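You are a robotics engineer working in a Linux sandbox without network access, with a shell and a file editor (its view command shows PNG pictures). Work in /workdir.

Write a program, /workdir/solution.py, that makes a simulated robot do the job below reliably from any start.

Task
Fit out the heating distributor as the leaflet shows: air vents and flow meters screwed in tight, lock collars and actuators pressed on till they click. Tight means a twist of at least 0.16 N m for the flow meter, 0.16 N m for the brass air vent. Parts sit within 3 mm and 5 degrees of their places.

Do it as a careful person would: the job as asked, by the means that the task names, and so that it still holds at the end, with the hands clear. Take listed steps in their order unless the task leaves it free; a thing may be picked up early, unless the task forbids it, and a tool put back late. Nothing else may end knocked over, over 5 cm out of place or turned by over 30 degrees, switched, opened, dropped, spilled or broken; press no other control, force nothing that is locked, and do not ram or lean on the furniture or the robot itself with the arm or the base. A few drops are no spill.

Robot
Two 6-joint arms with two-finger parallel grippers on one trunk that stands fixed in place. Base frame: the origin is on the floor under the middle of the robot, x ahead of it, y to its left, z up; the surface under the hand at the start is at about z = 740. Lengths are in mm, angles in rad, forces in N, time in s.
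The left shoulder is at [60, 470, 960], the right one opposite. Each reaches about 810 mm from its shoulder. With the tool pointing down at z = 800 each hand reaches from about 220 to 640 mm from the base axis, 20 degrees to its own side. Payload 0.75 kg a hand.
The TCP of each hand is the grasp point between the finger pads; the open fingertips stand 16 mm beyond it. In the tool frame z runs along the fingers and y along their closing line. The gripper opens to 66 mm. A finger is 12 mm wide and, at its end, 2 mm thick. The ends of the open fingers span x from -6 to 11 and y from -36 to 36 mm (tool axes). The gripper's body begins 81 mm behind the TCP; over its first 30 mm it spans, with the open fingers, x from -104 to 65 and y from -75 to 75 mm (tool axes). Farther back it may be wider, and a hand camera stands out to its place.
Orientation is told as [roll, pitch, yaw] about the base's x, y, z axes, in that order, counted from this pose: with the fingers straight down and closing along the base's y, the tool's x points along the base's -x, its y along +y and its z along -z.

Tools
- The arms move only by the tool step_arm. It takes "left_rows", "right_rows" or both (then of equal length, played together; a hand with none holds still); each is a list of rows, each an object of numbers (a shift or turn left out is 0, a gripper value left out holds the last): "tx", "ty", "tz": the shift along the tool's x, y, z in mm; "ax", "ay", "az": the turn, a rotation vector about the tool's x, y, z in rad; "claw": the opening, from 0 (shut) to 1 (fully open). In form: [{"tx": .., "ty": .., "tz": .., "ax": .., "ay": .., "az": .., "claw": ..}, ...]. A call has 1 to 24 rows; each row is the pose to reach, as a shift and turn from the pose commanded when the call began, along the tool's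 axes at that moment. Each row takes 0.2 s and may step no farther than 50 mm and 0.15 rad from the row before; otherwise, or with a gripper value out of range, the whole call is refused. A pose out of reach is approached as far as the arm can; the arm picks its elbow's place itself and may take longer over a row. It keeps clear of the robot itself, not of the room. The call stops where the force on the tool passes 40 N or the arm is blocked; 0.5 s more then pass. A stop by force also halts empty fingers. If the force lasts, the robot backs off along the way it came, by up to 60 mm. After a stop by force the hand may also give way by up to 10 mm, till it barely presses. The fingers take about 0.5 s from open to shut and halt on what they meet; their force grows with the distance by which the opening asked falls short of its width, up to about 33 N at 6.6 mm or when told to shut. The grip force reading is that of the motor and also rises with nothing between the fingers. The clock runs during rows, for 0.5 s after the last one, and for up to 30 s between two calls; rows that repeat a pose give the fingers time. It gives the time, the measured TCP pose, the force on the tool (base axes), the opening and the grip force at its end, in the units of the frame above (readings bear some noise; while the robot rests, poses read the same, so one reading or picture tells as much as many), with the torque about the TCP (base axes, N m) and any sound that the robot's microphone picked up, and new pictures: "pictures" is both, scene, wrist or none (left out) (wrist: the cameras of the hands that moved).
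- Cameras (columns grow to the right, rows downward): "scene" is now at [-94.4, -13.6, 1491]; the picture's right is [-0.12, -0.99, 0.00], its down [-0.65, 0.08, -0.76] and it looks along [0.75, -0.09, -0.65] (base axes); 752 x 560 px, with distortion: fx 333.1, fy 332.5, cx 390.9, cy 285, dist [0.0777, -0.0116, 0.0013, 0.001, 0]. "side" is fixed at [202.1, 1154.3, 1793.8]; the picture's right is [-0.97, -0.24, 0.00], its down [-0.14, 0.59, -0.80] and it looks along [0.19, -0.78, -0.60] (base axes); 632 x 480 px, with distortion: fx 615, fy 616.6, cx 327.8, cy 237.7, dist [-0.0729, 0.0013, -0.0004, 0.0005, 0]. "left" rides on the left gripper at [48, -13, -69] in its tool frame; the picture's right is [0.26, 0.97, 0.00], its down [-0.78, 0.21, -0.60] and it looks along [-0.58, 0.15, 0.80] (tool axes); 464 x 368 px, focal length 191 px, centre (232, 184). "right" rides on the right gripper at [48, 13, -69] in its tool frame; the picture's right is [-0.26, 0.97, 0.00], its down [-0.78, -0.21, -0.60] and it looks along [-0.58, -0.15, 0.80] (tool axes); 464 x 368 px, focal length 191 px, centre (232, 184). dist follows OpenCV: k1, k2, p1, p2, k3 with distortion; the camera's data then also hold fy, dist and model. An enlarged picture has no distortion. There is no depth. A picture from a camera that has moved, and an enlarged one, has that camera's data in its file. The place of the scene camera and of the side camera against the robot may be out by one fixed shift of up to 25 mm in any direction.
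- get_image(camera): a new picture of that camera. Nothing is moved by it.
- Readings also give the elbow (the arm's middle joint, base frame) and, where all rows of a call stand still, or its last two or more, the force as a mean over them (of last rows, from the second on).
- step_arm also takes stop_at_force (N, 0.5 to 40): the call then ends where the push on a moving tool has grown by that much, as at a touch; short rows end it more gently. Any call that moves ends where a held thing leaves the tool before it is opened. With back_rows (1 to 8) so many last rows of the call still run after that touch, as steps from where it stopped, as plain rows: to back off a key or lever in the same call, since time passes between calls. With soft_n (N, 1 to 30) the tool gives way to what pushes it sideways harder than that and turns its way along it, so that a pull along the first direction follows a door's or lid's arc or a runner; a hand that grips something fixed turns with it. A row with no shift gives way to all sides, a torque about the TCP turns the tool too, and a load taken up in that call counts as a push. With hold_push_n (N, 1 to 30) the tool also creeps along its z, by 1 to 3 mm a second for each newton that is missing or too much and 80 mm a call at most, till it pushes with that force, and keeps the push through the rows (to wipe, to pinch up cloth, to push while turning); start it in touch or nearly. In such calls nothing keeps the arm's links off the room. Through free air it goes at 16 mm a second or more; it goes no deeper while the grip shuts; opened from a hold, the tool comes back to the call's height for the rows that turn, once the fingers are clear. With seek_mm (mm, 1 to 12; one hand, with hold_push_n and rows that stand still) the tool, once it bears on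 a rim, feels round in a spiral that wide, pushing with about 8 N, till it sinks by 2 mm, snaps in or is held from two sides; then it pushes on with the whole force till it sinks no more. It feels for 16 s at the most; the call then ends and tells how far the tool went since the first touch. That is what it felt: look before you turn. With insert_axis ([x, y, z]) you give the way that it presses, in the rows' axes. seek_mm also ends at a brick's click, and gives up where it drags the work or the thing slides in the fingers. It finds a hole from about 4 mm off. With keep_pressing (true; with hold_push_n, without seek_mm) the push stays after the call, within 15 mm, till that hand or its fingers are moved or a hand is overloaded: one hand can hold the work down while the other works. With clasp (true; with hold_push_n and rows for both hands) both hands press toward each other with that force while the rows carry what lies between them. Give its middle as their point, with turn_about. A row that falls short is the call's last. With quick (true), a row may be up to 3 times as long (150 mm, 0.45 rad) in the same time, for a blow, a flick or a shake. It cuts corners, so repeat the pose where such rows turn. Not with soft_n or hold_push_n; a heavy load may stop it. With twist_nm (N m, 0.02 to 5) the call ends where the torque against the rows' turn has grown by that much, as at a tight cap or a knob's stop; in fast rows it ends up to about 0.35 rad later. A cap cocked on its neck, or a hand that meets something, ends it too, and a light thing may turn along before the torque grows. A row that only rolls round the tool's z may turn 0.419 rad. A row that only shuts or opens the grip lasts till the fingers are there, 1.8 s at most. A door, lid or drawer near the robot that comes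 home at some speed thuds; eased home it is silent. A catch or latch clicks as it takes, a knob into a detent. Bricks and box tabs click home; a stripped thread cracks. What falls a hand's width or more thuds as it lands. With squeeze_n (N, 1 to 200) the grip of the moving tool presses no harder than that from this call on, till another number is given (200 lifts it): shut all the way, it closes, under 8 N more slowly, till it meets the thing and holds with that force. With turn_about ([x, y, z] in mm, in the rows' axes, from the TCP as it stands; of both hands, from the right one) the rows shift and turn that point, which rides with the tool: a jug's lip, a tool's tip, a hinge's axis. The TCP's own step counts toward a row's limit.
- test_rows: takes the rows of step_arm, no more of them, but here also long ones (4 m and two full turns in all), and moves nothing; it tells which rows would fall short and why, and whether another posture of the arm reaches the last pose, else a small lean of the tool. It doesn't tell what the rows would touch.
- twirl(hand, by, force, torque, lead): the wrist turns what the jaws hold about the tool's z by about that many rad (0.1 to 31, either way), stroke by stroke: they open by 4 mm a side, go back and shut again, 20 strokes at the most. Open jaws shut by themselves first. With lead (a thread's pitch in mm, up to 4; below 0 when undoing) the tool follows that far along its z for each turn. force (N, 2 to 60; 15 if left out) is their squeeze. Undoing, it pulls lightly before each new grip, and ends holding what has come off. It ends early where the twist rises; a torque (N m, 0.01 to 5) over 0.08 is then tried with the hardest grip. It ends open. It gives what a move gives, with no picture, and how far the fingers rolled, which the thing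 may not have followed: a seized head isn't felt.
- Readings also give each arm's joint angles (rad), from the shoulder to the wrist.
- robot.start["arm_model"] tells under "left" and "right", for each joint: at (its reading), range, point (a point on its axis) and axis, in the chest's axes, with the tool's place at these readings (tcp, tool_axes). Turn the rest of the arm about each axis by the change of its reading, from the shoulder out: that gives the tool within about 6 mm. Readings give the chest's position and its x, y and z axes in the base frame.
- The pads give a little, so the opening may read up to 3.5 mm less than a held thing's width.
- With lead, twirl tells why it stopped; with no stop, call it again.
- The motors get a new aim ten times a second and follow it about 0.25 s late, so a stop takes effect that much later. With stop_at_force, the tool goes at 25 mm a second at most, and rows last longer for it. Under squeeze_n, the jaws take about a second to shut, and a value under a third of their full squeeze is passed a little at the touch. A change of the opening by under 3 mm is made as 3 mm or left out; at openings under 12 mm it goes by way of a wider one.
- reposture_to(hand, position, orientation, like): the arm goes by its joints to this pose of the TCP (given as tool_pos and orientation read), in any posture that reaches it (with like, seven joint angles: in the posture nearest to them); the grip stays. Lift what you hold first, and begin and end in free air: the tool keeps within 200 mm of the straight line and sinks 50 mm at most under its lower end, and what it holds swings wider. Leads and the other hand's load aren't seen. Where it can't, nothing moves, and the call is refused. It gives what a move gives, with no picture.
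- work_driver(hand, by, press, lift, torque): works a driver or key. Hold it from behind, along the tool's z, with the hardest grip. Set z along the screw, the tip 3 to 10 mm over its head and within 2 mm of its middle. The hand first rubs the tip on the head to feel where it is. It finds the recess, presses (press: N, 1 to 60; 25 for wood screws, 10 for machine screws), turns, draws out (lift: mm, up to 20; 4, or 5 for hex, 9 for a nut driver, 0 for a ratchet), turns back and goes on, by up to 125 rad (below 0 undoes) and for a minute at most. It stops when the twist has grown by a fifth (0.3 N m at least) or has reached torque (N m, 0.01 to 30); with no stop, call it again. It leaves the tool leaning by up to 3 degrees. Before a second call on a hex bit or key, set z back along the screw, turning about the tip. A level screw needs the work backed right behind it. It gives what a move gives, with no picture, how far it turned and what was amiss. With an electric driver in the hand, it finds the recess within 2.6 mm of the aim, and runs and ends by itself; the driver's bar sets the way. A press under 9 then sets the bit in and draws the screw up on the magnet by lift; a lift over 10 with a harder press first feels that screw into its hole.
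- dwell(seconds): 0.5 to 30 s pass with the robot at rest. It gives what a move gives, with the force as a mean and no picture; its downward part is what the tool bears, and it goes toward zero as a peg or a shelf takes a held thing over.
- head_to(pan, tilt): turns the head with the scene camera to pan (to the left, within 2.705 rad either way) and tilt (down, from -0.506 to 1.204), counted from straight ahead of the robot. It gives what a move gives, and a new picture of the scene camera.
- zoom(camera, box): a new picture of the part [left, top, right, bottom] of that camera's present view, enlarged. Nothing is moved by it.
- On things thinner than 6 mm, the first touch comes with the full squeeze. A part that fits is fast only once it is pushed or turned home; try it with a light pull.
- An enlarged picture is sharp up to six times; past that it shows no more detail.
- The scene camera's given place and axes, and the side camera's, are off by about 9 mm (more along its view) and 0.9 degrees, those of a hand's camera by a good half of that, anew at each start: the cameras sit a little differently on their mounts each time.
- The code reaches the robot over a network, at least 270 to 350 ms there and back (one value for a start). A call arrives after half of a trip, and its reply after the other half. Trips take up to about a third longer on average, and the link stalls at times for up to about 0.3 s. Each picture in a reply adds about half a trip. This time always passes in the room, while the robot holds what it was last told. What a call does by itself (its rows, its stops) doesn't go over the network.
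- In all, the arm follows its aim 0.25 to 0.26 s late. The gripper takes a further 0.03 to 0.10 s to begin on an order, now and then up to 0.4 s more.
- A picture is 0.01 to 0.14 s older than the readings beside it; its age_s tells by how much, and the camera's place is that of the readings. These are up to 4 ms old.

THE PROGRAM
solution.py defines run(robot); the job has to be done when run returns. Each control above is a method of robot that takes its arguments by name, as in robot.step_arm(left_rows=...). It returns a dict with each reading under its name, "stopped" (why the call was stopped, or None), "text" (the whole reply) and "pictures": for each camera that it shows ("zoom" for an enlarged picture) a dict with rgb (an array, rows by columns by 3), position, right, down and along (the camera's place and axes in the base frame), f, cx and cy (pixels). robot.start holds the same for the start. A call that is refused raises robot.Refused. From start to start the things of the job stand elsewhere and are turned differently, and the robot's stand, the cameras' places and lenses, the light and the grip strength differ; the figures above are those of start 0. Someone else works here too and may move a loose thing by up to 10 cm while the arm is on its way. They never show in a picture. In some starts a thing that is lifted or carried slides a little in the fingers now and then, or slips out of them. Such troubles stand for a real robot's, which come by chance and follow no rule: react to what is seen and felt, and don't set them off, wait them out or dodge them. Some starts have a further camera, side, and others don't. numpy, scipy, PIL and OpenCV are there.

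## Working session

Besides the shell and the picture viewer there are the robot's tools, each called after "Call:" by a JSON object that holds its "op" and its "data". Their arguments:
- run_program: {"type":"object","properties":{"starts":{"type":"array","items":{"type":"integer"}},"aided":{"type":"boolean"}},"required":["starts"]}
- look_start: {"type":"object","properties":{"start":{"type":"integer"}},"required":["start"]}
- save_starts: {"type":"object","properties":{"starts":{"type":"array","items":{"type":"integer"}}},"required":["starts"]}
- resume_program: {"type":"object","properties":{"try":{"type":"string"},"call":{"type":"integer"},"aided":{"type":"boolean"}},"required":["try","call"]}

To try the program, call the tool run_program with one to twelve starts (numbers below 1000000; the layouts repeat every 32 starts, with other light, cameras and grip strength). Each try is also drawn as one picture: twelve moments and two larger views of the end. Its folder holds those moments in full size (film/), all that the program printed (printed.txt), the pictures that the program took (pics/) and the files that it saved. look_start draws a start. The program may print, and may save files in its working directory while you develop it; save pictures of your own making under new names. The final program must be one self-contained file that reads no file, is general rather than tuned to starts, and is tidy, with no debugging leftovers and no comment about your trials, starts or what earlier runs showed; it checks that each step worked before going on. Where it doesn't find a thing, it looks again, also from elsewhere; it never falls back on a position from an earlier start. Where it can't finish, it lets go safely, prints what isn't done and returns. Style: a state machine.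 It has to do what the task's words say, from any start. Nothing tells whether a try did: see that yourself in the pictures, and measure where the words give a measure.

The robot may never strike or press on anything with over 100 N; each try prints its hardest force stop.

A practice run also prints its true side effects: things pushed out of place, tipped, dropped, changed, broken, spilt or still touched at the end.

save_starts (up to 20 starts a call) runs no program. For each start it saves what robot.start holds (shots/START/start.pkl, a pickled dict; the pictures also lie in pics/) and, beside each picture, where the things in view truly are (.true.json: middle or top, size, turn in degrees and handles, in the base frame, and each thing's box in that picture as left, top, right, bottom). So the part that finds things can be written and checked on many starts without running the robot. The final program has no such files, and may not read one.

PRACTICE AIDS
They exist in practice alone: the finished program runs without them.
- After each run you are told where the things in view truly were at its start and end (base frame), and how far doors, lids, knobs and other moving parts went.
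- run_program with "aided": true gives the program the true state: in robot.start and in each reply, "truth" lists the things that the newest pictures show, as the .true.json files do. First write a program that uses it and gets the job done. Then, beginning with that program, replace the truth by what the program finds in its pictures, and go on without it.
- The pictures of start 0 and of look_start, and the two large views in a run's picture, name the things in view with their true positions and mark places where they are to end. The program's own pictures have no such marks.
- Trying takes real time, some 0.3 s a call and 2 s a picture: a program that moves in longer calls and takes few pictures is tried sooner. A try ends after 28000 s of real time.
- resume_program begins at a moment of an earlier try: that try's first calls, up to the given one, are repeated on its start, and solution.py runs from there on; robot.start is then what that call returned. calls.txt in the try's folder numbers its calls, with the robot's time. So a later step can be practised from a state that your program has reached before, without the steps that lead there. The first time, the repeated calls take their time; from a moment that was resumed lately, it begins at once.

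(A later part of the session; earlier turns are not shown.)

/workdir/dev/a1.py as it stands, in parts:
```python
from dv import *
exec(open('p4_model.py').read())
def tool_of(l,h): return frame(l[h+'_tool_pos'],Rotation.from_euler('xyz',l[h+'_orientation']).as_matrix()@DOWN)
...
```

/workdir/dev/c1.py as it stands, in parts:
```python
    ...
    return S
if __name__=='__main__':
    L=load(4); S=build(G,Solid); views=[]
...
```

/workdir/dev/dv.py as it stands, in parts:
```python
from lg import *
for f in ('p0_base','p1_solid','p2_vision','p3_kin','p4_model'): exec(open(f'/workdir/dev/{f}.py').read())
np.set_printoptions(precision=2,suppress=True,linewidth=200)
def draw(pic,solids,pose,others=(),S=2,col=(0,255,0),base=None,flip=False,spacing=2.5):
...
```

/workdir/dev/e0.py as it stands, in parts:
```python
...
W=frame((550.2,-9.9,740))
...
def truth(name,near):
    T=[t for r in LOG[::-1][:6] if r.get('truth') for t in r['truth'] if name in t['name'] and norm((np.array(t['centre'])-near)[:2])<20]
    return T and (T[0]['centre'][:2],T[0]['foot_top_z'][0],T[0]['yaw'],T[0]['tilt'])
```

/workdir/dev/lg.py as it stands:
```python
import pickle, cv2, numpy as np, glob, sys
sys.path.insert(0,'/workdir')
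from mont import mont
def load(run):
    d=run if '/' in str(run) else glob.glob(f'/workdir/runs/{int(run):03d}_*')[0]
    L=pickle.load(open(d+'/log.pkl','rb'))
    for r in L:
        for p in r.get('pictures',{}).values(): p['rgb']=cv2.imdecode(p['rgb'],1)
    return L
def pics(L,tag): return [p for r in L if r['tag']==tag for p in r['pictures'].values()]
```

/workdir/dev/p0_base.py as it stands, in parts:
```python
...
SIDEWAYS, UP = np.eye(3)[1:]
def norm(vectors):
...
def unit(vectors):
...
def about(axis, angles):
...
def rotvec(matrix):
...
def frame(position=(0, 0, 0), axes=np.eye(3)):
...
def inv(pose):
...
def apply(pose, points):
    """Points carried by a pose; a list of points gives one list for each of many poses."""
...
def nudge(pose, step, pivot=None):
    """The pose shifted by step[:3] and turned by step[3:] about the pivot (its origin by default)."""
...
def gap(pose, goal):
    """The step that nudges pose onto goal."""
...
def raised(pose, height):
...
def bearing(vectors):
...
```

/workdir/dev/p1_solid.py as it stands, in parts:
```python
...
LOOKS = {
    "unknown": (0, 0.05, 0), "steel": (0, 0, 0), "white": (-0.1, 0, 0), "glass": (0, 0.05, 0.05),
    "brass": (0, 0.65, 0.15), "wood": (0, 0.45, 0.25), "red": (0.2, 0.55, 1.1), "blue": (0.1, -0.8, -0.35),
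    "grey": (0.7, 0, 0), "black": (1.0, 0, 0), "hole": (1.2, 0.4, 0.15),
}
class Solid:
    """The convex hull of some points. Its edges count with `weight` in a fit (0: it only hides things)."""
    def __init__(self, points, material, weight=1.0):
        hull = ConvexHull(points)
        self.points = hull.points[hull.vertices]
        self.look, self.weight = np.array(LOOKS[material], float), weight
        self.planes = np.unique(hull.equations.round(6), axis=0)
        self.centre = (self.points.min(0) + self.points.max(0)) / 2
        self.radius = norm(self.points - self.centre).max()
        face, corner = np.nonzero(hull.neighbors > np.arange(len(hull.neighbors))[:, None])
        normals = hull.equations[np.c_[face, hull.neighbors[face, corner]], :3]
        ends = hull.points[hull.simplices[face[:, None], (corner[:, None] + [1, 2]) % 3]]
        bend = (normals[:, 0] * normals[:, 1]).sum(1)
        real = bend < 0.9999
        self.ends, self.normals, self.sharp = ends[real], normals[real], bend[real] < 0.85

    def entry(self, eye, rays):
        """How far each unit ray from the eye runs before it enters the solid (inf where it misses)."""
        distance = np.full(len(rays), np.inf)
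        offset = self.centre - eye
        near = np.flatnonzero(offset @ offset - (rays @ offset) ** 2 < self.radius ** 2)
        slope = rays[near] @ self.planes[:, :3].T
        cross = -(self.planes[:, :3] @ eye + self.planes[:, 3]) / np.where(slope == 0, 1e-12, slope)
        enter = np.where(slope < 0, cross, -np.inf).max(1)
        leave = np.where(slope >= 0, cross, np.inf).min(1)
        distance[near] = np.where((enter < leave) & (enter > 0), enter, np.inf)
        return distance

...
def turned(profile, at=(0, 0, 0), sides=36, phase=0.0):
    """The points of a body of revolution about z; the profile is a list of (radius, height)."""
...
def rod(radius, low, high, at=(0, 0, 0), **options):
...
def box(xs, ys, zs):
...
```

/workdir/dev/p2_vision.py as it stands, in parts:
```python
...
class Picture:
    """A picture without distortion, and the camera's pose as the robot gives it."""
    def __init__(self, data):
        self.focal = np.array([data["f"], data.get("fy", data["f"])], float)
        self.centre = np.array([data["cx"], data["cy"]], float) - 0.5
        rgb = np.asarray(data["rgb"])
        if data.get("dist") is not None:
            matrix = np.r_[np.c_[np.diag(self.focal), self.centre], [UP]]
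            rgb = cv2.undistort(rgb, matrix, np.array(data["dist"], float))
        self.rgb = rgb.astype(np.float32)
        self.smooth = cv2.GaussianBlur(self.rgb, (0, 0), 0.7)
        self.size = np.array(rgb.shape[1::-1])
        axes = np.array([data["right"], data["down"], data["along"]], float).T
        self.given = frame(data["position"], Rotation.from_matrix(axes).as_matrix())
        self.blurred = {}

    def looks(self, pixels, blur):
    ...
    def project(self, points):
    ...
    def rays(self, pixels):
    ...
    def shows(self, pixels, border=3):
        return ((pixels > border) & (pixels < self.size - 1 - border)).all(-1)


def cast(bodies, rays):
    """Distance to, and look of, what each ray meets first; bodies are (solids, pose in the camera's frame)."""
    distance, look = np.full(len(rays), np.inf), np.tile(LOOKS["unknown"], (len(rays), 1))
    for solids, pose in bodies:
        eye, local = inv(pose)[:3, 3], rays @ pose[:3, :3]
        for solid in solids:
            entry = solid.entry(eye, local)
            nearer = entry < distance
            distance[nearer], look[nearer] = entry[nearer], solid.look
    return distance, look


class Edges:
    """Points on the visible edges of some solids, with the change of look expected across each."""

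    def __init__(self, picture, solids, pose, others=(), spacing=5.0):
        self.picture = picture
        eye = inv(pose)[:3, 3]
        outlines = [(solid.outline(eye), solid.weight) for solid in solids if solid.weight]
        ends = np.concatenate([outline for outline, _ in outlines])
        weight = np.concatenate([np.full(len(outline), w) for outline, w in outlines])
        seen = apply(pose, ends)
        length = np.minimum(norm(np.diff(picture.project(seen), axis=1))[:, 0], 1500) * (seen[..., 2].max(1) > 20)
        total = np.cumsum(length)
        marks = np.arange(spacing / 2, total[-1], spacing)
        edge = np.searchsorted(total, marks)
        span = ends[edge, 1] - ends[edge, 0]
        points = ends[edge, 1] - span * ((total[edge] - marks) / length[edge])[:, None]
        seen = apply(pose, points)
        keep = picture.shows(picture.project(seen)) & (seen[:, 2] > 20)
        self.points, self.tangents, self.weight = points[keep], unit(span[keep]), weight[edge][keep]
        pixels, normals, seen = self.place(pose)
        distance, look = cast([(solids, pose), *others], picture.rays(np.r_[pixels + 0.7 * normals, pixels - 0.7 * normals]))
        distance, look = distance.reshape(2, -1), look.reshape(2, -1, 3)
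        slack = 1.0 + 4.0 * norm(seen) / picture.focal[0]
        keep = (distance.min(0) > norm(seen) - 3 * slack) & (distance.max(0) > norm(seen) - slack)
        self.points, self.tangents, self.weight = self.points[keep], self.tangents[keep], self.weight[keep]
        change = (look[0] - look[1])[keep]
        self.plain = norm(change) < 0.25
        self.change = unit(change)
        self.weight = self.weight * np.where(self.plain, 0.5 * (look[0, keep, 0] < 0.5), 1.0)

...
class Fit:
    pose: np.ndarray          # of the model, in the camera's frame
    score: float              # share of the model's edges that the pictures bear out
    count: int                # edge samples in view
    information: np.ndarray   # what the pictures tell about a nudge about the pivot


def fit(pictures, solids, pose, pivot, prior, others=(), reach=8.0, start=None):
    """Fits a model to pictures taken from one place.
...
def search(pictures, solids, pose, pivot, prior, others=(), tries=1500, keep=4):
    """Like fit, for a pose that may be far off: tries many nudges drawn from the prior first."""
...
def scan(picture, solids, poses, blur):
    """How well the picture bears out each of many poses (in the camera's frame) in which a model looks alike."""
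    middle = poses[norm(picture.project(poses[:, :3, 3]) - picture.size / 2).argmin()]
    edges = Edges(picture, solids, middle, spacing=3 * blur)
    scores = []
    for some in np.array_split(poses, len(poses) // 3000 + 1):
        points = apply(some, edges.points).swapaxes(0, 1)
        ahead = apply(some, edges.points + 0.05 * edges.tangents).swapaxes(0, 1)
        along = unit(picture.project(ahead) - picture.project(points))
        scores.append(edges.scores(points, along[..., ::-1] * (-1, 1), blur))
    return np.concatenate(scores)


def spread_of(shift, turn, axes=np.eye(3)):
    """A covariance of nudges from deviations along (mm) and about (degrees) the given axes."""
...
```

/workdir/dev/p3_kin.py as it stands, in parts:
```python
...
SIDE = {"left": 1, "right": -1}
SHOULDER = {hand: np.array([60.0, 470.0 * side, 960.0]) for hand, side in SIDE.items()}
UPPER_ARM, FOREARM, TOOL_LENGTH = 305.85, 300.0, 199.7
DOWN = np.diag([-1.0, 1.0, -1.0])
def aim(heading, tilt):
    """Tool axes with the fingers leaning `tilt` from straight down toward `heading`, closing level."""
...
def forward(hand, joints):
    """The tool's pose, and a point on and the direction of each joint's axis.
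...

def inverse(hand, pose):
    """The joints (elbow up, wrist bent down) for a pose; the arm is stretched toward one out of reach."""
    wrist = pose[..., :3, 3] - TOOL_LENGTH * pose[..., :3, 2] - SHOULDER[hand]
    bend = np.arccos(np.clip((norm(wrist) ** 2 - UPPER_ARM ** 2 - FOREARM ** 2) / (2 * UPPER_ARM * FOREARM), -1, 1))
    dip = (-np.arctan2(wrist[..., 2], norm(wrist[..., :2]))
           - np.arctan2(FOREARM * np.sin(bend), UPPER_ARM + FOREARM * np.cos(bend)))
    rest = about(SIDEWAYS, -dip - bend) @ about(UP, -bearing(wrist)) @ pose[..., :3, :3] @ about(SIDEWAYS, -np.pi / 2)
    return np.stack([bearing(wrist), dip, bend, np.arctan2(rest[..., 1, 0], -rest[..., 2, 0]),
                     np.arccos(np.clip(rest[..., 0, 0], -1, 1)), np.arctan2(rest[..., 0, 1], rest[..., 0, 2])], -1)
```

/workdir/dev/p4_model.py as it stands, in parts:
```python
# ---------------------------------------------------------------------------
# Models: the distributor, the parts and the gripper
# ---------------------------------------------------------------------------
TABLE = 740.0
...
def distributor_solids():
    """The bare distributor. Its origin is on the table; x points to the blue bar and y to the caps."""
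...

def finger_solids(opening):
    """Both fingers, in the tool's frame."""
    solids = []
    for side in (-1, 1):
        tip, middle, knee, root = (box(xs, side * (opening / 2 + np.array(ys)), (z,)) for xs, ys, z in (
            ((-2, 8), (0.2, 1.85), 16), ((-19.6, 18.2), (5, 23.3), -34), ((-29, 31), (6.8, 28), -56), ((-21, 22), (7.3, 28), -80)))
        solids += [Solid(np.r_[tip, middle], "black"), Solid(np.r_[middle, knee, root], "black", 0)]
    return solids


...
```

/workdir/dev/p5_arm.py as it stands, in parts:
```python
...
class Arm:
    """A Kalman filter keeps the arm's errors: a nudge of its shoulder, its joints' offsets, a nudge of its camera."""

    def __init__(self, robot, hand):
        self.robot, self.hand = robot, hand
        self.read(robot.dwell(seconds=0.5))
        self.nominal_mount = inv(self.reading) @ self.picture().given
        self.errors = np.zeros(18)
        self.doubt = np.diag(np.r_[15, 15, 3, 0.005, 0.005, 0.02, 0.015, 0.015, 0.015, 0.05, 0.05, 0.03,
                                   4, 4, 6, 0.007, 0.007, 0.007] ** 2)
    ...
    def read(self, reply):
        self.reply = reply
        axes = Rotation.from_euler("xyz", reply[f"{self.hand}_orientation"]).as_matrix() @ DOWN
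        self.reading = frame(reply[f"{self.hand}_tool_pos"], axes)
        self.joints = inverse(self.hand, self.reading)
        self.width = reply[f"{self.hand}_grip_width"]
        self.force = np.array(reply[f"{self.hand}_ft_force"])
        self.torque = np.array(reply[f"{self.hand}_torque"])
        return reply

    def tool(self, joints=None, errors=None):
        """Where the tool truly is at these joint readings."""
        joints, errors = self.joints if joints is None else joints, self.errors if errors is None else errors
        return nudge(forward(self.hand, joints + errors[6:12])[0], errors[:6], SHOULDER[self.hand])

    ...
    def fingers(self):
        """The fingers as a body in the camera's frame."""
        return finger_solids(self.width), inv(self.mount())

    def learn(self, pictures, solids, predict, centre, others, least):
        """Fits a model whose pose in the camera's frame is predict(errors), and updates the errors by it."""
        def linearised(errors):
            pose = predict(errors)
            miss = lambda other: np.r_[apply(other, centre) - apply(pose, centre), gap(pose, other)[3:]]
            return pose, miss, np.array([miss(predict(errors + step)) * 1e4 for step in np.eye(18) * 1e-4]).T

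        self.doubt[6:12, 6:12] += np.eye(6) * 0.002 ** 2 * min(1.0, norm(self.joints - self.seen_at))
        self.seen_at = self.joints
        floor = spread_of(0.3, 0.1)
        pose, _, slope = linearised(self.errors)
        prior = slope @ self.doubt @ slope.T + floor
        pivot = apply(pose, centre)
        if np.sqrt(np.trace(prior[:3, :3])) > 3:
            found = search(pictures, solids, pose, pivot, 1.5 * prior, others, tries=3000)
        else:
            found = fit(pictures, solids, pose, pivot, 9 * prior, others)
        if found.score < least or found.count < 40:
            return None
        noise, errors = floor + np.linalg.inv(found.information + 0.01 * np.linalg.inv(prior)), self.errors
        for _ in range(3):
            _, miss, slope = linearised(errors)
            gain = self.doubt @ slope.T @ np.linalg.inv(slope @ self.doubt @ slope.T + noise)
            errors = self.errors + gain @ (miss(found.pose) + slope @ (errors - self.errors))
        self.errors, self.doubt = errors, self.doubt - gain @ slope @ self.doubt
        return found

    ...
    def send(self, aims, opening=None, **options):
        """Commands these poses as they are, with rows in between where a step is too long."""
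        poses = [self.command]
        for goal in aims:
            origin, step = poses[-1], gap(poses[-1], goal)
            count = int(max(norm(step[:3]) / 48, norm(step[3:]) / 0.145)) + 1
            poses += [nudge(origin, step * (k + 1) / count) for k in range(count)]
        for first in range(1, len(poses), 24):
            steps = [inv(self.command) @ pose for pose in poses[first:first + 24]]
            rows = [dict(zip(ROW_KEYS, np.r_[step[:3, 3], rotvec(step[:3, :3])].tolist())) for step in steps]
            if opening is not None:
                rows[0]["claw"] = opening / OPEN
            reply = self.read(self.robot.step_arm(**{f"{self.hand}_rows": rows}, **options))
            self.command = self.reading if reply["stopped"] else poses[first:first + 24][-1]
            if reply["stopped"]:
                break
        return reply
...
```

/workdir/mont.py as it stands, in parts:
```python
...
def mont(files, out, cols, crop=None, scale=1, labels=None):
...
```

View /workdir/m.png

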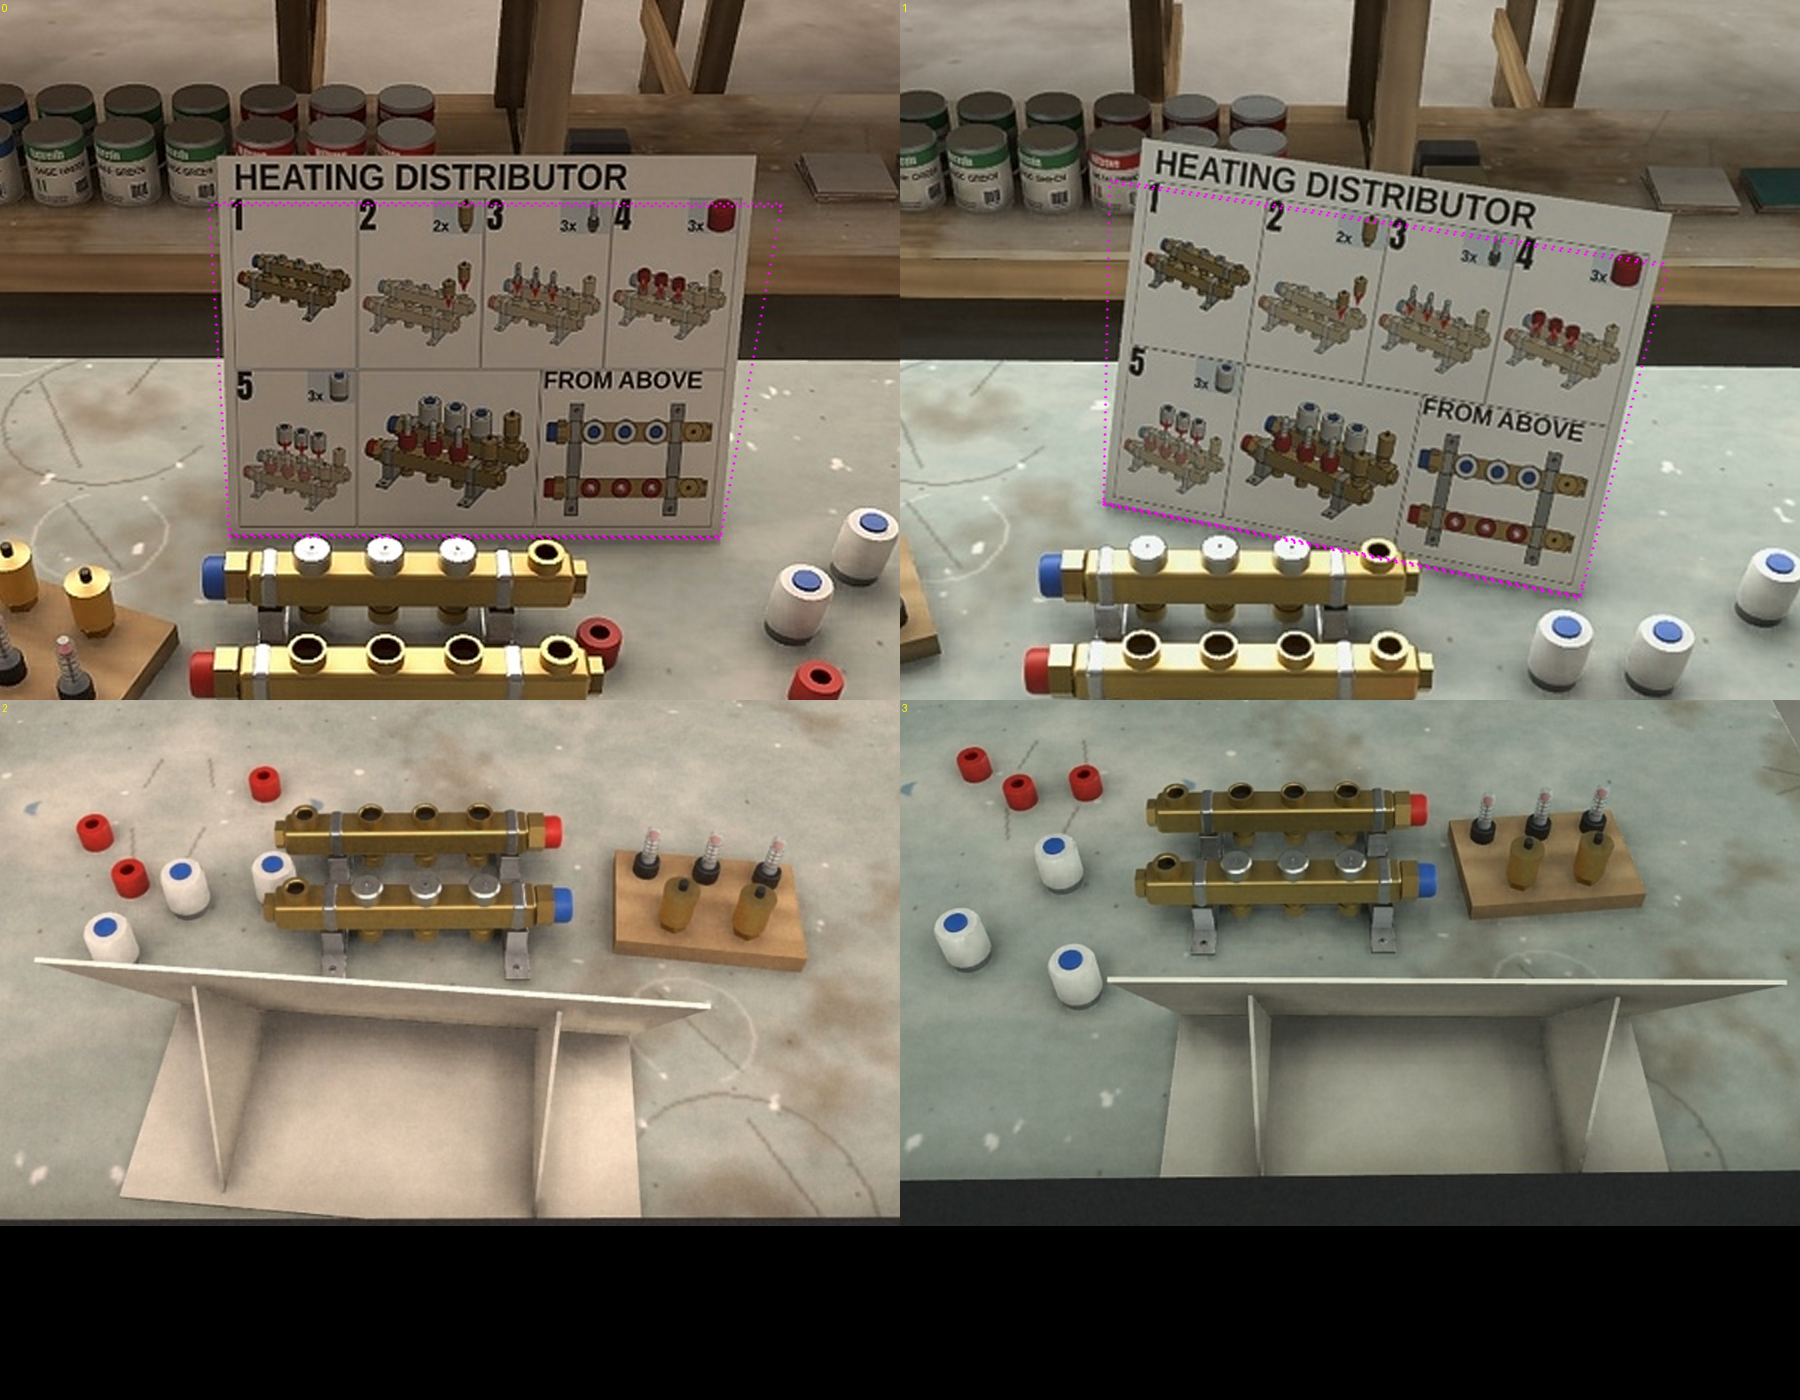

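```bash
cd /workdir/dev; export OMP_NUM_THREADS=1 OPENBLAS_NUM_THREADS=1
cat > s4.py <<'E'
from dv import *
R=pickle.load(open('s1.pkl','rb'))
def bp(n,uv,z):
    L=load(f'/workdir/runs/{13+n//10:03d}_start{n}'); C=R[n]['cam']; W=R[n]['W']; pic=Picture(pics(L,'wide')[0])
    d=pic.rays(np.array(uv))@C[:3,:3].T; P=C[:3,3]+d*((np.array(z)-C[2,3])/d[:,2])[:,None]
    B=frame((550,-10,740)) if n not in (2,11) else frame((550,10,740),about(UP,np.pi))
    return apply(B@inv(W),P)
a=lambda u,v:((u+400+.5)/2-.5,(v+.5)/2-.5)
print(bp(10,[a(218,156),a(756,156),a(230,537),a(720,538)],[1005,1005,740,740]))
b=lambda u,v:((u/.75+200+.5)/2-.5,(v/.75+420+.5)/2-.5)
P=bp(2,[b(35,260),b(710,306),b(121,495),b(224,490),b(537,512),b(262,312),b(535,330)],[1005,1005,742,743,743,743,743]); print(P)
y=unit((P[1]-P[0])*[1,1,0]); F=frame((P[0]+P[1])/2*[1,1,0],np.c_[np.cross(y,UP),y,UP]); print(apply(inv(F),P))
P=bp(11,[b(208,280),b(886,284),b(275,317),b(730,318)],[1005,1005,742,742]); print(P)
E
python3 s4.py
```

```text
[[ 848.81  120.05 1005.  ]
 [ 850.32 -296.68 1005.  ]
 [ 703.44  120.32  740.  ]
 [ 704.74 -299.72  740.  ]]
[[ 272.88  254.52 1005.  ]
 [ 234.95 -160.14 1005.  ]
 [ 235.31  258.42  742.  ]
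 [ 238.82  174.85  743.  ]
 [ 219.74  -77.48  743.  ]
 [ 412.63  163.75  743.  ]
 [ 390.97  -89.99  743.  ]]
[[   0.   -208.2  1005.  ]
 [   0.    208.2  1005.  ]
 [  37.77 -208.66  742.  ]
 [  26.67 -125.75  743.  ]
 [  22.68  127.26  743.  ]
 [-147.44 -130.54  743.  ]
 [-148.98  124.12  743.  ]]
[[ 227.74  118.11 1005.  ]
 [ 219.44 -297.6  1005.  ]
 [ 376.05  121.05  742.  ]
 [ 369.64 -302.95  742.  ]]
```

```bash
cd /workdir/dev; export OMP_NUM_THREADS=1 OPENBLAS_NUM_THREADS=1
python3 - <<'E'
s=open('p1_solid.py').read()
s=s.replace('''        self.look, self.weight = np.array(LOOKS[material], float), weight
''','''        self.material, self.look, self.weight = material, np.array(LOOKS[material], float), weight
''')
s=s.replace('''    def entry(self, eye, rays):''','''    def moved(self, pose, weight=1.0):
        return Solid(apply(pose, self.points), self.material, self.weight * weight)

    def entry(self, eye, rays):''')
s+='''

def skin(corners, spacing):
    """Points spread over the edges and faces of a convex hull."""
    hull = ConvexHull(corners)
    shares = np.array([(a, b, 40 - a - b) for a in range(41) for b in range(41 - a)]) / 40
    shares = shares[np.argsort((shares > 0).sum(1), kind="stable")]
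    points = np.einsum("sc,fcx->sfx", shares, hull.points[hull.simplices]).reshape(-1, 3)
    return points[np.unique((points / spacing).round(), axis=0, return_index=True)[1]]

'''
open('p1_solid.py','w').write(s)
s=open('p4_model.py').read()
s=s[:s.index('def finger_solids')]
s=s.replace('Models: the distributor, the parts and the gripper','Models: the distributor, the parts, their block, the leaflet and the gripper')
s+='''@dataclass(eq=False)
class Kind:
    """A kind of part. Its origin is the middle of its foot."""
    name: str
    solids: list
    height: float
    width: float          # where it is gripped
    grip: float           # height of the fingertips on it
    home: float           # height of its foot over the table once it is fitted
    rest: float           # how far above its home it rests before it is fastened
    mouth: float          # how far above its home it first meets its seat
    straddle: float = 0   # the opening with which the fingertips press it on; 0 if it is screwed in


VENT = Kind("air vent", [Solid(rod(7.95, 0, 10), "brass"), Solid(rod(11, 10, 18, sides=12), "brass", 0),
                         Solid(turned([(13, 18), (15.8, 21.15), (15.8, 52.7)]), "brass"),
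                         Solid(turned([(16.5, 52.7), (16.5, 58.9), (5, 62.5)]), "brass")],
            height=72, width=33, grip=37, home=71, rest=5, mouth=10)
METER = Kind("flow meter", [Solid(rod(10, 0, 10.6), "brass"), Solid(rod(12.9, 10.6, 27.5), "black"),
                            Solid(turned([(6.9, 27.5), (6.9, 69), (3.5, 74)]), "glass", 0.5)],
             height=74, width=26, grip=16, home=70.5, rest=7, mouth=10.5)
COLLAR = Kind("lock collar", [Solid(turned([(17.1, 0), (17.5, 22.6), (15.9, 26)]), "red"), Solid(rod(7.4, 26, 26.05), "hole")],
              height=26, width=35, grip=8, home=77, rest=5, mouth=68, straddle=22)
ACTUATOR = Kind("actuator", [Solid(rod(19.4, 0, 11), "grey"), Solid(turned([(21.5, 11), (21.5, 47.9), (19.55, 52.1)]), "white"),
                             Solid(rod(10.75, 52.1, 55), "blue")],
                height=55, width=43, grip=30, home=70, rest=1.5, mouth=13, straddle=13)

# The seats on the distributor, in the leaflet's order.
SEATS = ([(VENT, (x, -121.7)) for x in (50, -50)] + [(METER, (-50, y)) for y in (-55, 0, 55)]
         + [(COLLAR, (-50, y)) for y in (-55, 0, 55)] + [(ACTUATOR, (50, y)) for y in (55, 0, -55)])

DISTRIBUTOR = distributor_solids()
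BLOCK = [Solid(box((-62, 62), (-90, 90), (0, 22)), "wood")]
BLOCK_HOLES = [(VENT, (34, y, 11)) for y in (-35, 35)] + [(METER, (-34, y, 11)) for y in (-60, 0, 60)]
LEAFLET = [Solid(np.r_[box((-96.5, -92), (-210, 210), (0,)), box((48, 52), (-210, 210), (265,))], "white"),
           Solid(box((-92, 90), (-210, 210), (0, 2)), "white", 0.5),
           *(Solid([(x, y + side, z) for x, z in ((-92, 2), (76, 2), (27, 220)) for side in (-1.5, 1.5)], "white", 0.5)
             for y in (-127, 127))]
LEAFLET_BULK = [box((x, 96), (-212, 212), (0, (x + 118) * 1.82)) for x in np.linspace(-100, 29, 7)]

TIP = np.array([6.0, 0.0, 14.0])   # the point between the fingertips, in the tool's frame, that goes on a part's axis


def finger_pieces(opening, side, tip_end=16):
    tip, middle, knee, root = (box(xs, side * (opening / 2 + np.array(ys)), (z,)) for xs, ys, z in (
        ((-2, 8), (0.2, 1.85), tip_end), ((-19.6, 18.2), (5, 23.3), -34), ((-29, 31), (6.8, 28), -56), ((-21, 22), (7.3, 28), -80)))
    return np.r_[tip, middle], np.r_[middle, knee, root]


def finger_solids(opening):
    """Both fingers, in the tool's frame."""
    return [Solid(piece, "black", weight) for side in (-1, 1) for piece, weight in zip(finger_pieces(opening, side), (1, 0))]


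FINGER_SKIN = np.concatenate([skin(piece, 6) for piece in finger_pieces(0, 1, tip_end=9)])
PALM_SKIN = np.r_[skin(box((-21, 21), (-75, 75), (-108, -78)), 9), skin(box((-35, 35), (-50, 50), (-108, -82)), 9),
                  skin(box((-104, -35), (-22, 22), (-150, -85)), 12)]
CAMERA_SKIN = np.r_[skin(box((44, 65), (4, 25), (-88, -68)), 6), skin(box((35, 60), (4, 25), (-108, -88)), 9)]
LINK_RADIUS = 36.0
'''
open('p4_model.py','w').write(s)
E
cat > s5.py <<'E'
from dv import *
import time
print(len(FINGER_SKIN),len(PALM_SKIN),len(CAMERA_SKIN))
def grid(xs,ys,step,z=TABLE):
    return np.stack(np.meshgrid(np.arange(*xs,step),np.arange(*ys,step),[z],indexing='ij'),-1)[:,:,0]
R=pickle.load(open('s1.pkl','rb'))
def locate(pic,C,solids,spots,yaws,blur,others,keep=4):
    best=[]
    for yaw in np.radians(yaws):
        poses=frame(spots,about(UP,yaw)); s=scan(pic,solids,inv(C)@poses,blur); best.append((s.max(),poses[s.argmax()]))
    best.sort(key=lambda b:-b[0]); out=[]
    for s,P in best[:keep]:
        T=inv(C)@P
        f=search([pic],solids,T,T[:3,3],spread_of([6,6,1.5],[.2,.2,3],C[:3,:3].T),others,tries=400,keep=2); out.append((f.score,s,C@f.pose))
    return sorted(out,key=lambda o:-o[0])
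for n in map(int,sys.argv[1:]):
    L=load(f'/workdir/runs/{13+n//10:03d}_start{n}')
    C=R[n]['cam']; W=R[n]['W']; t0=time.time(); wide=Picture(pics(L,'wide')[0])
    B=(frame((550,-10,740)) if n not in (2,11) else frame((550,10,740),about(UP,np.pi)))@inv(W)
    sh=lambda o:'%.2f/%.2f (%.0f %.0f %.0f)'%(o[0],o[1],*(B@o[2])[:2,3],np.degrees(bearing((B@o[2])[:3,0])))
    D=[(DISTRIBUTOR,inv(C)@W)]
    lf=locate(wide,C,LEAFLET,apply(W,grid((180,330),(-250,250),8,0).reshape(-1,3)),np.degrees(bearing(W[:3,0]))+np.arange(-40,41,5),3.0,D)
    t1=time.time()
    bl=locate(wide,C,BLOCK,grid((300,800),(-550,550),8).reshape(-1,3),np.arange(0,180,10),3.0,D)
    print(n,'L',*map(sh,lf[::3]),'B',*map(sh,bl[::3]),'%.0f %.0f'%(t1-t0,time.time()-t1))
    R[n]['leaflet']=B@lf[0][2]; R[n]['block']=B@bl[0][2]; pickle.dump(R[n],open(f'/tmp/s5_{n}.pkl','wb'))
E
python3 s5.py 0 1 2 3 4 5 6 7 8 9 > a.txt & python3 s5.py 10 11 12 13 14 15 16 17 18 19 > b.txt; wait; cat a.txt b.txt
```

```text
385 714 126
0 L 0.39/0.57 (817 -91 -11) 0.17/0.52 (780 -92 0) B 0.51/0.67 (593 234 7) 0.21/0.45 (617 261 94) 3 3
1 L 0.35/0.54 (781 94 17) 0.18/0.51 (864 95 14) B 0.32/0.65 (576 -17 -1) 0.09/0.61 (583 -78 7) 3 3
2 L 0.47/0.38 (305 44 174) 0.09/0.34 (337 56 154) B 0.53/0.48 (531 -271 -8) 0.10/0.43 (578 -62 80) 3 3
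3 L 0.41/0.55 (791 -13 -8) 0.40/0.57 (791 -13 -8) B 0.51/0.65 (439 287 148) 0.26/0.52 (586 -23 9) 3 3
4 L 0.37/0.62 (788 44 11) 0.18/0.53 (818 8 46) B 0.54/0.67 (442 297 156) 0.11/0.52 (586 -24 8) 3 3
5 L 0.36/0.55 (789 88 7) 0.20/0.53 (857 83 10) B 0.53/0.76 (405 223 2) 0.11/0.44 (564 31 159) 2 3
6 L 0.41/0.61 (766 -104 2) 0.41/0.67 (767 -104 1) B 0.47/0.66 (429 245 160) 0.14/0.51 (585 15 9) 2 3
7 L 0.40/0.58 (774 68 -2) 0.40/0.58 (772 68 -3) B 0.49/0.52 (457 208 13) 0.21/0.53 (588 39 173) 3 4
8 L 0.40/0.65 (788 -84 3) 0.40/0.59 (788 -84 3) B 0.48/0.64 (539 234 12) 0.17/0.50 (710 -98 100) 3 4
9 L 0.37/0.59 (821 -92 -9) 0.16/0.47 (793 -92 -2) B 0.48/0.60 (642 270 17) 0.17/0.55 (584 36 170) 3 3
385 714 126
10 L 0.37/0.60 (802 -88 1) 0.24/0.55 (789 -89 4) B 0.54/0.71 (558 258 157) 0.17/0.57 (585 39 174) 4 3
11 L 0.14/0.39 (323 -91 176) 0.10/0.37 (317 -9 -177) B 0.51/0.55 (561 -253 5) 0.10/0.43 (579 -62 81) 3 3
12 L 0.42/0.56 (776 -49 -1) 0.41/0.59 (775 -48 -1) B 0.51/0.62 (510 256 4) 0.12/0.44 (708 -4 78) 3 4
13 L 0.39/0.53 (809 44 -3) 0.38/0.54 (813 44 -2) B 0.54/0.66 (535 285 26) 0.10/0.55 (586 -84 9) 3 3
14 L 0.38/0.54 (832 -96 -8) 0.16/0.50 (790 -101 4) B 0.53/0.66 (495 270 -2) 0.12/0.43 (579 34 161) 3 3
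15 L 0.36/0.52 (797 -120 -14) 0.13/0.48 (769 -48 14) B 0.49/0.63 (577 -12 0) 0.30/0.50 (585 -22 9) 2 3
16 L 0.38/0.54 (782 -134 -16) 0.15/0.50 (780 -57 5) B 0.49/0.64 (591 316 21) 0.22/0.55 (585 -79 7) 3 4
17 L 0.38/0.59 (854 -103 2) 0.38/0.55 (854 -103 2) B 0.44/0.65 (577 -10 -1) 0.10/0.55 (581 34 170) 4 4
18 L 0.42/0.63 (776 -9 2) 0.42/0.61 (776 -9 2) B 0.50/0.75 (479 278 31) 0.22/0.53 (589 38 173) 3 4
19 L 0.38/0.56 (803 -82 6) 0.25/0.52 (794 -82 8) B 0.51/0.71 (474 251 157) 0.03/0.64 (573 -11 1) 3 3
```

```bash
cd /workdir/dev; export OMP_NUM_THREADS=1 OPENBLAS_NUM_THREADS=1
cat > s6.py <<'E'
from dv import *
R=pickle.load(open('s1.pkl','rb')); ims=[]
for n,c,yaw in ((11,(273,-91),179),(2,(305,44),174.5)):
    L=load(f'/workdir/runs/{13+n//10:03d}_start{n}')
    C=R[n]['cam']; W=R[n]['W']; wide=Picture(pics(L,'wide')[0])
    B=W@inv(frame((550,10,740),about(UP,np.pi)))
    P=B@frame((*c,740),about(UP,np.radians(yaw))); T=inv(C)@P
    print([scan(wide,LEAFLET,T[None],b).round(2) for b in (1.5,2,3,4,6)])
    f=fit([wide],LEAFLET,T,T[:3,3],spread_of([6,6,1.5],[.2,.2,3],C[:3,:3].T)); print(f.score,(inv(B)@C@f.pose)[:3,3])
    ims.append(draw(wide,LEAFLET,f.pose,S=2,spacing=4)[680:,200:1400])
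mont(ims,'/workdir/m.png',1)
E
python3 s6.py
```

```text
[array([0.33]), array([0.34]), array([0.36]), array([0.34]), array([0.32])]
0.3625046503135852 [275.63 -90.75 738.77]
[array([0.5]), array([0.46]), array([0.36]), array([0.33]), array([0.34])]
0.46937285976269516 [305.24  43.58 738.61]
```

View /workdir/m.png

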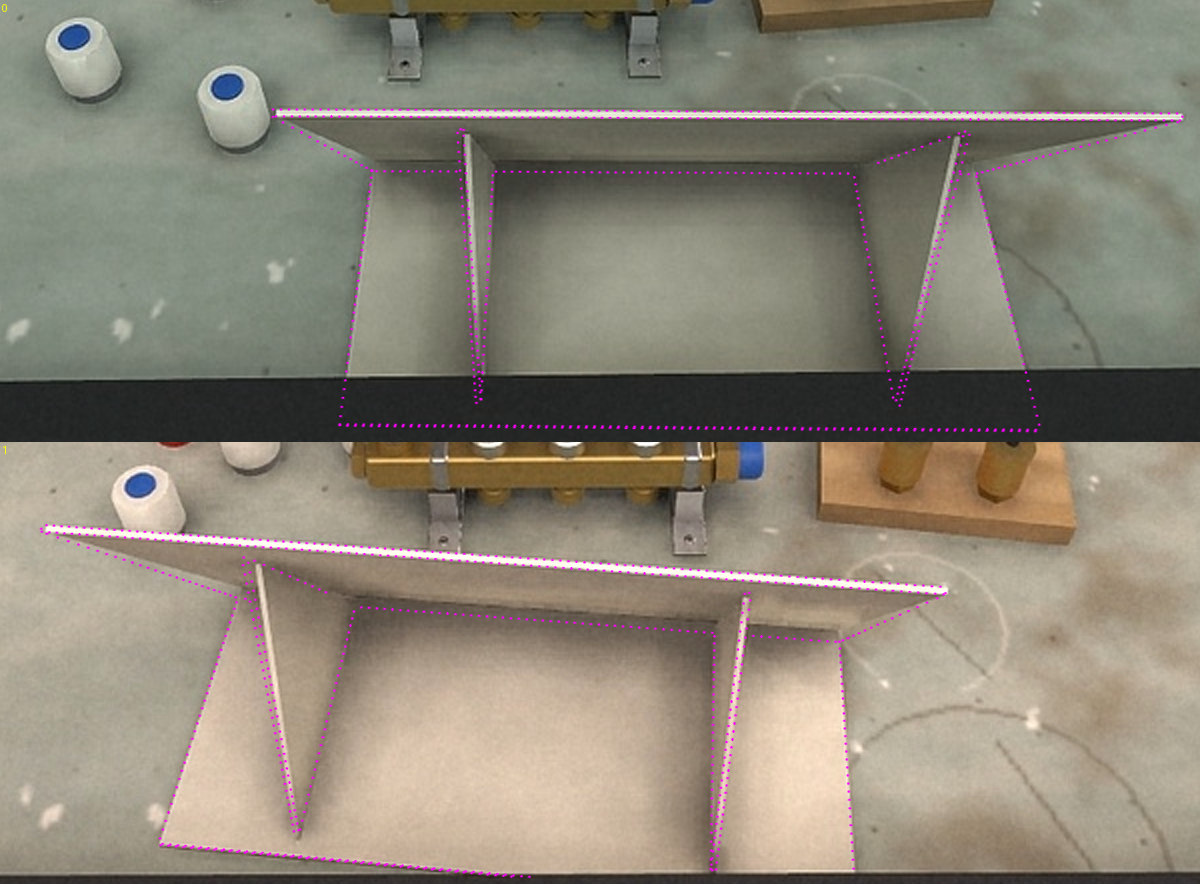

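```bash
cd /workdir/dev; export OMP_NUM_THREADS=1 OPENBLAS_NUM_THREADS=1
python3 - <<'E'
s=open('p2_vision.py').read()
s=s.replace('''        self.blurred = {}
''','''        self.blurred, self.hidden = {}, np.zeros(rgb.shape[:2], np.uint8)

    def hide(self, bodies):
        """Leaves out of account what these bodies (solids, pose in the camera's frame) cover."""
        for solids, pose in bodies:
            for points in (apply(pose, solid.points) for solid in solids):
                if points[:, 2].min() > 5:
                    cv2.fillConvexPoly(self.hidden, cv2.convexHull(self.project(points).round().astype(np.int32)), 1)
        self.hidden = cv2.dilate(self.hidden, np.ones((5, 5), np.uint8))
''')
s=s.replace('''        return ((pixels > border) & (pixels < self.size - 1 - border)).all(-1)
''','''        inside = np.clip(pixels, border, self.size - 1 - border)
        return (inside == pixels).all(-1) & (self.hidden[inside[..., 1].astype(int), inside[..., 0].astype(int)] == 0)
''')
s=s.replace('''    middle = poses[norm(picture.project(poses[:, :3, 3]) - picture.size / 2).argmin()]
    edges = Edges(picture, solids, middle, spacing=3 * blur)
''','''    middle = poses[norm(poses[:, :3, 3] - poses[:, :3, 3].mean(0)).argmin()]
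    edges = Edges(picture, solids, middle, spacing=3 * blur, whole=True)
''')
s=s.replace("others=(), spacing=5.0):","others=(), spacing=5.0, whole=False):")
s=s.replace("keep = picture.shows(picture.project(seen)) & (seen[:, 2] > 20)","keep = (whole | picture.shows(picture.project(seen))) & (seen[:, 2] > 20)")
open('p2_vision.py','w').write(s)
s=open('p3_kin.py').read()
s=s.replace("def inverse(hand, pose):","def inverse(hand, pose, least_bend=0.0):")
s=s.replace('''(2 * UPPER_ARM * FOREARM), -1, 1))
''','''(2 * UPPER_ARM * FOREARM), -1, 1))
    bend = np.maximum(bend, least_bend)
''')
open('p3_kin.py','w').write(s)
s=open('p4_model.py').read()
s=s.replace('''TIP = np''','''CHEST = [Solid(box((-20, 158), (-620, 620), (890, 912)), "black")]
TIP = np''')
open('p4_model.py','w').write(s)
E
cat > p5_world.py <<'E'


# ---------------------------------------------------------------------------
# The world: what stands where, and how much room there is around it
# ---------------------------------------------------------------------------

class Setback(Exception):
    """A step did not work out."""


@dataclass(eq=False)
class Part:
    kind: Kind
    pose: np.ndarray
    sunk: bool = False   # its threaded stub is out of sight in a hole

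    @property
    def solids(self):
        return self.kind.solids[self.sunk:]

    @property
    def foot(self):
        return self.pose[:3, 3]


@dataclass(eq=False)
class Place:
    """A seat on the distributor, or a place where a part only waits."""
    kind: Kind
    rest: np.ndarray           # where the part's foot comes to rest
    mouth: float               # how far above that it first meets something
    home: np.ndarray = None    # where its foot is once it is fastened
    part: Part = None
    done: bool = False
    setbacks: int = 0


class Obstacles:
    """Convex things as upright prisms, each a rectangle with rounded corners that reaches down to the table."""

    def __init__(self, hulls):
        self.prisms = []
        for points in hulls:
            plan, top = points[:, :2].astype(np.float32), points[:, 2].max()
            middle, radius = cv2.minEnclosingCircle(plan)
            centre, size, angle = cv2.minAreaRect(plan)
            if np.pi * radius ** 2 < np.prod(size):
                self.prisms.append((np.array(middle), np.eye(2), np.zeros(2), radius, top))
            else:
                self.prisms.append((np.array(centre), about(UP, np.radians(angle))[:2, :2], np.array(size) / 2, 0.0, top))

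    def clearance(self, points, radii, enough):
        """The least distance, up to `enough`, for each of many sets of balls."""
        low = points[..., 2] - radii
        least = np.minimum(low.min(1) - TABLE, enough)
        owner, ball = np.nonzero(low < max(prism[-1] for prism in self.prisms) + enough)
        order = np.argsort(low[owner, ball])
        owner, ball = owner[order], ball[order]
        low, points, radii = low[owner, ball], points[owner, ball], radii[ball]
        for centre, axes, half, radius, top in self.prisms:
            count, span = np.searchsorted(low, top + enough), norm(half) + radius + enough
            near = np.flatnonzero(abs(points[:count, 1] - centre[1]) < span + radii[:count])
            beyond = abs((points[near, :2] - centre) @ axes) - half
            aside = norm(np.maximum(beyond, 0)) + np.minimum(beyond.max(1), 0) - radius
            above = points[near, 2] - top
            distance = np.hypot(np.maximum(aside, 0), np.maximum(above, 0)) + np.minimum(np.maximum(aside, above), 0)
            np.minimum.at(least, owner[near], distance - radii[near])
        return least


class World:
    def __init__(self, distributor):
        self.distributor, self.leaflet, self.block = distributor, None, None
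        self.loose, self.seats = [], []
        for kind, (x, y) in SEATS:
            home = apply(distributor, (x, y, kind.home))
            self.seats.append(Place(kind, home + UP * kind.rest, kind.mouth - kind.rest, home))

    def mounted(self):
        return [seat.part for seat in self.seats if seat.part]

    def missing(self, kind):
        """How many parts of a kind are not accounted for."""
        return sum(seat.kind is kind for seat in self.seats) - sum(part.kind is kind for part in self.loose + self.mounted())

    def bodies(self, camera, parts=None):
        """The furniture and these parts (all, by default) as solids with their poses in the camera's frame."""
        things = [(DISTRIBUTOR, self.distributor), (LEAFLET, self.leaflet), (BLOCK, self.block)]
        things += [(part.solids, part.pose) for part in (self.loose + self.mounted() if parts is None else parts)]
        return [(solids, inv(camera) @ pose) for solids, pose in things if pose is not None]

    def obstacles(self, site=None, without=None):
        """What the arms keep clear of, but for one part and what stands on the upright line through a site."""
        hulls = [apply(pose, solid.points) for solids, pose in self.bodies(np.eye(4), []) if solids is not LEAFLET for solid in solids]
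        for part in self.loose + self.mounted():
            if part is not without:
                hulls += [apply(part.pose, points) for points in part.kind.bulk]
        if site is not None:
            hulls = [points for points in hulls if norm(points.mean(0)[:2] - site[:2]) > 5]
        return Obstacles(hulls + [apply(self.leaflet, points) for points in LEAFLET_BULK if self.leaflet is not None])

E
cat > p6_survey.py <<'E'

# ---------------------------------------------------------------------------
# Finding things on the table
# ---------------------------------------------------------------------------

def grid(xs, ys, step, height=TABLE):
    return np.stack(np.meshgrid(np.arange(*xs, step), np.arange(*ys, step), [height], indexing="ij"), -1)[:, :, 0]


def level(pose):
    return frame((*pose[:2, 3], TABLE), about(UP, bearing(pose[:3, 0])))


def locate(picture, camera, solids, spots, turns, doubt, keep):
    """The best fit of a thing that stands on one of the spots, turned by one of the angles (degrees)."""
    spots = spots.reshape(-1, 3)
    spots = spots[picture.shows(picture.project(apply(inv(camera), spots)))]
    peaks = []
    for turn in np.radians(turns):
        poses = inv(camera) @ frame(spots, about(UP, turn))
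        scores = scan(picture, solids, poses, 3.0)
        other = np.where(norm(spots - spots[scores.argmax()]) > 20, scores, 0)
        peaks += [(scores.max(), poses[scores.argmax()]), (other.max(), poses[other.argmax()])]
    prior = spread_of(*doubt, camera[:3, :3].T)
    return max((search([picture], solids, pose, pose[:3, 3], prior, tries=500, keep=2)
                for _, pose in sorted(peaks, key=lambda peak: -peak[0])[:keep]), key=lambda found: found.score)


def spot_parts(picture, camera, kind, step):
    """The parts of a kind that stand on the table in a picture, each with how well it is borne out."""
    spots = grid((230, 900), (-660, 660), step)
    seen = apply(inv(camera), spots + UP * kind.height)
    shown = picture.shows(picture.project(seen)) & (seen[..., 2] > 50) & (norm(seen) < 2.5 * picture.focal[0])
    if not shown.any():
        return []
    scores = np.zeros(shown.shape)
    poses = frame(spots[shown], about(UP, bearing(spots[shown] - camera[:3, 3])))
    scores[shown] = scan(picture, kind.solids, inv(camera) @ poses, 2.0)
    peaks = (scores == maximum_filter(scores, 9)) & (scores > 0.25)
    finds = []
    for spot in spots[peaks][np.argsort(-scores[peaks])[:6]]:
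        pose = inv(camera) @ frame(spot)
        found = fit([picture], kind.solids, pose, pose[:3, 3], spread_of((4, 4, 1), 0.3, camera[:3, :3].T), reach=5)
        if found.score > 0.38 and found.count > 25:
            finds.append((found.score, Part(kind, frame((*(camera @ found.pose)[:2, 3], TABLE)))))
    return finds


def admit(world, finds):
    """Adds the likeliest finds to the loose parts, as far as parts are missing."""
    for _, part in sorted(finds, key=lambda find: -find[0]):
        if world.missing(part.kind) > 0 and all(norm(part.foot - other.foot) > 25 for other in world.loose):
            world.loose.append(part)


class Head:
    """The scene camera. The distributor, standing level on the table, tells where it truly is."""

    def __init__(self, robot):
        self.robot, self.view, self.camera = robot, None, None

    def zoom(self, point, half_width):
        return enlarged(self.robot, "scene", self.view, apply(inv(self.camera), point), half_width)

    def find_distributor(self, pan):
        self.view = Picture(self.robot.head_to(pan=pan, tilt=0.85)["pictures"]["scene"])
        self.camera, doubt = self.view.given, ((10, 10, 20), (1, 1, 4))
        wide = self.zoom(about(UP, pan) @ (560, 0, 850), 560)
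        found = locate(wide, self.camera, DISTRIBUTOR, grid((380, 740), (-260, 260), 10), range(0, 360, 10), doubt, 3)
        close = self.zoom(apply(self.camera @ found.pose, UP * 50), 210)
        found = fit([close], DISTRIBUTOR, found.pose, found.pose[:3, 3], spread_of(*doubt, self.camera[:3, :3].T))
        if found.score < 0.3:
            return None
        world = World(level(self.camera @ found.pose))
        self.camera = world.distributor @ inv(found.pose)
        return world

    def cleared(self, world, point, half_width):
        """An enlarged picture without the robot's chest and the fixed things."""
        picture = self.zoom(point, half_width)
        fixed = [body for body in world.bodies(self.camera, world.mounted()) if body[0] is not BLOCK]
        picture.hide(fixed + [(CHEST, inv(picture.given))])
        return picture

    def find_leaflet(self, world):
        """It stands on the far side of the blue bar and faces the distributor."""
        world.leaflet = None
        picture = self.cleared(world, apply(world.distributor, (100, 0, 110)), 560)
        turns = np.degrees(bearing(world.distributor[:3, 0])) + np.arange(-40, 41, 4)
        spots = apply(world.distributor, grid((180, 360), (-250, 250), 7, 0))
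        found = locate(picture, self.camera, LEAFLET, spots, turns, ((6, 6, 1.5), (0.2, 0.2, 3)), 8)
        if found.score > 0.26:
            world.leaflet = level(self.camera @ found.pose)

    def find_block(self, world, pictures):
        doubt, fits = ((6, 6, 1.5), (0.2, 0.2, 3)), []
        if world.block is not None:
            pose, prior = inv(self.camera) @ world.block, spread_of(*doubt, self.camera[:3, :3].T)
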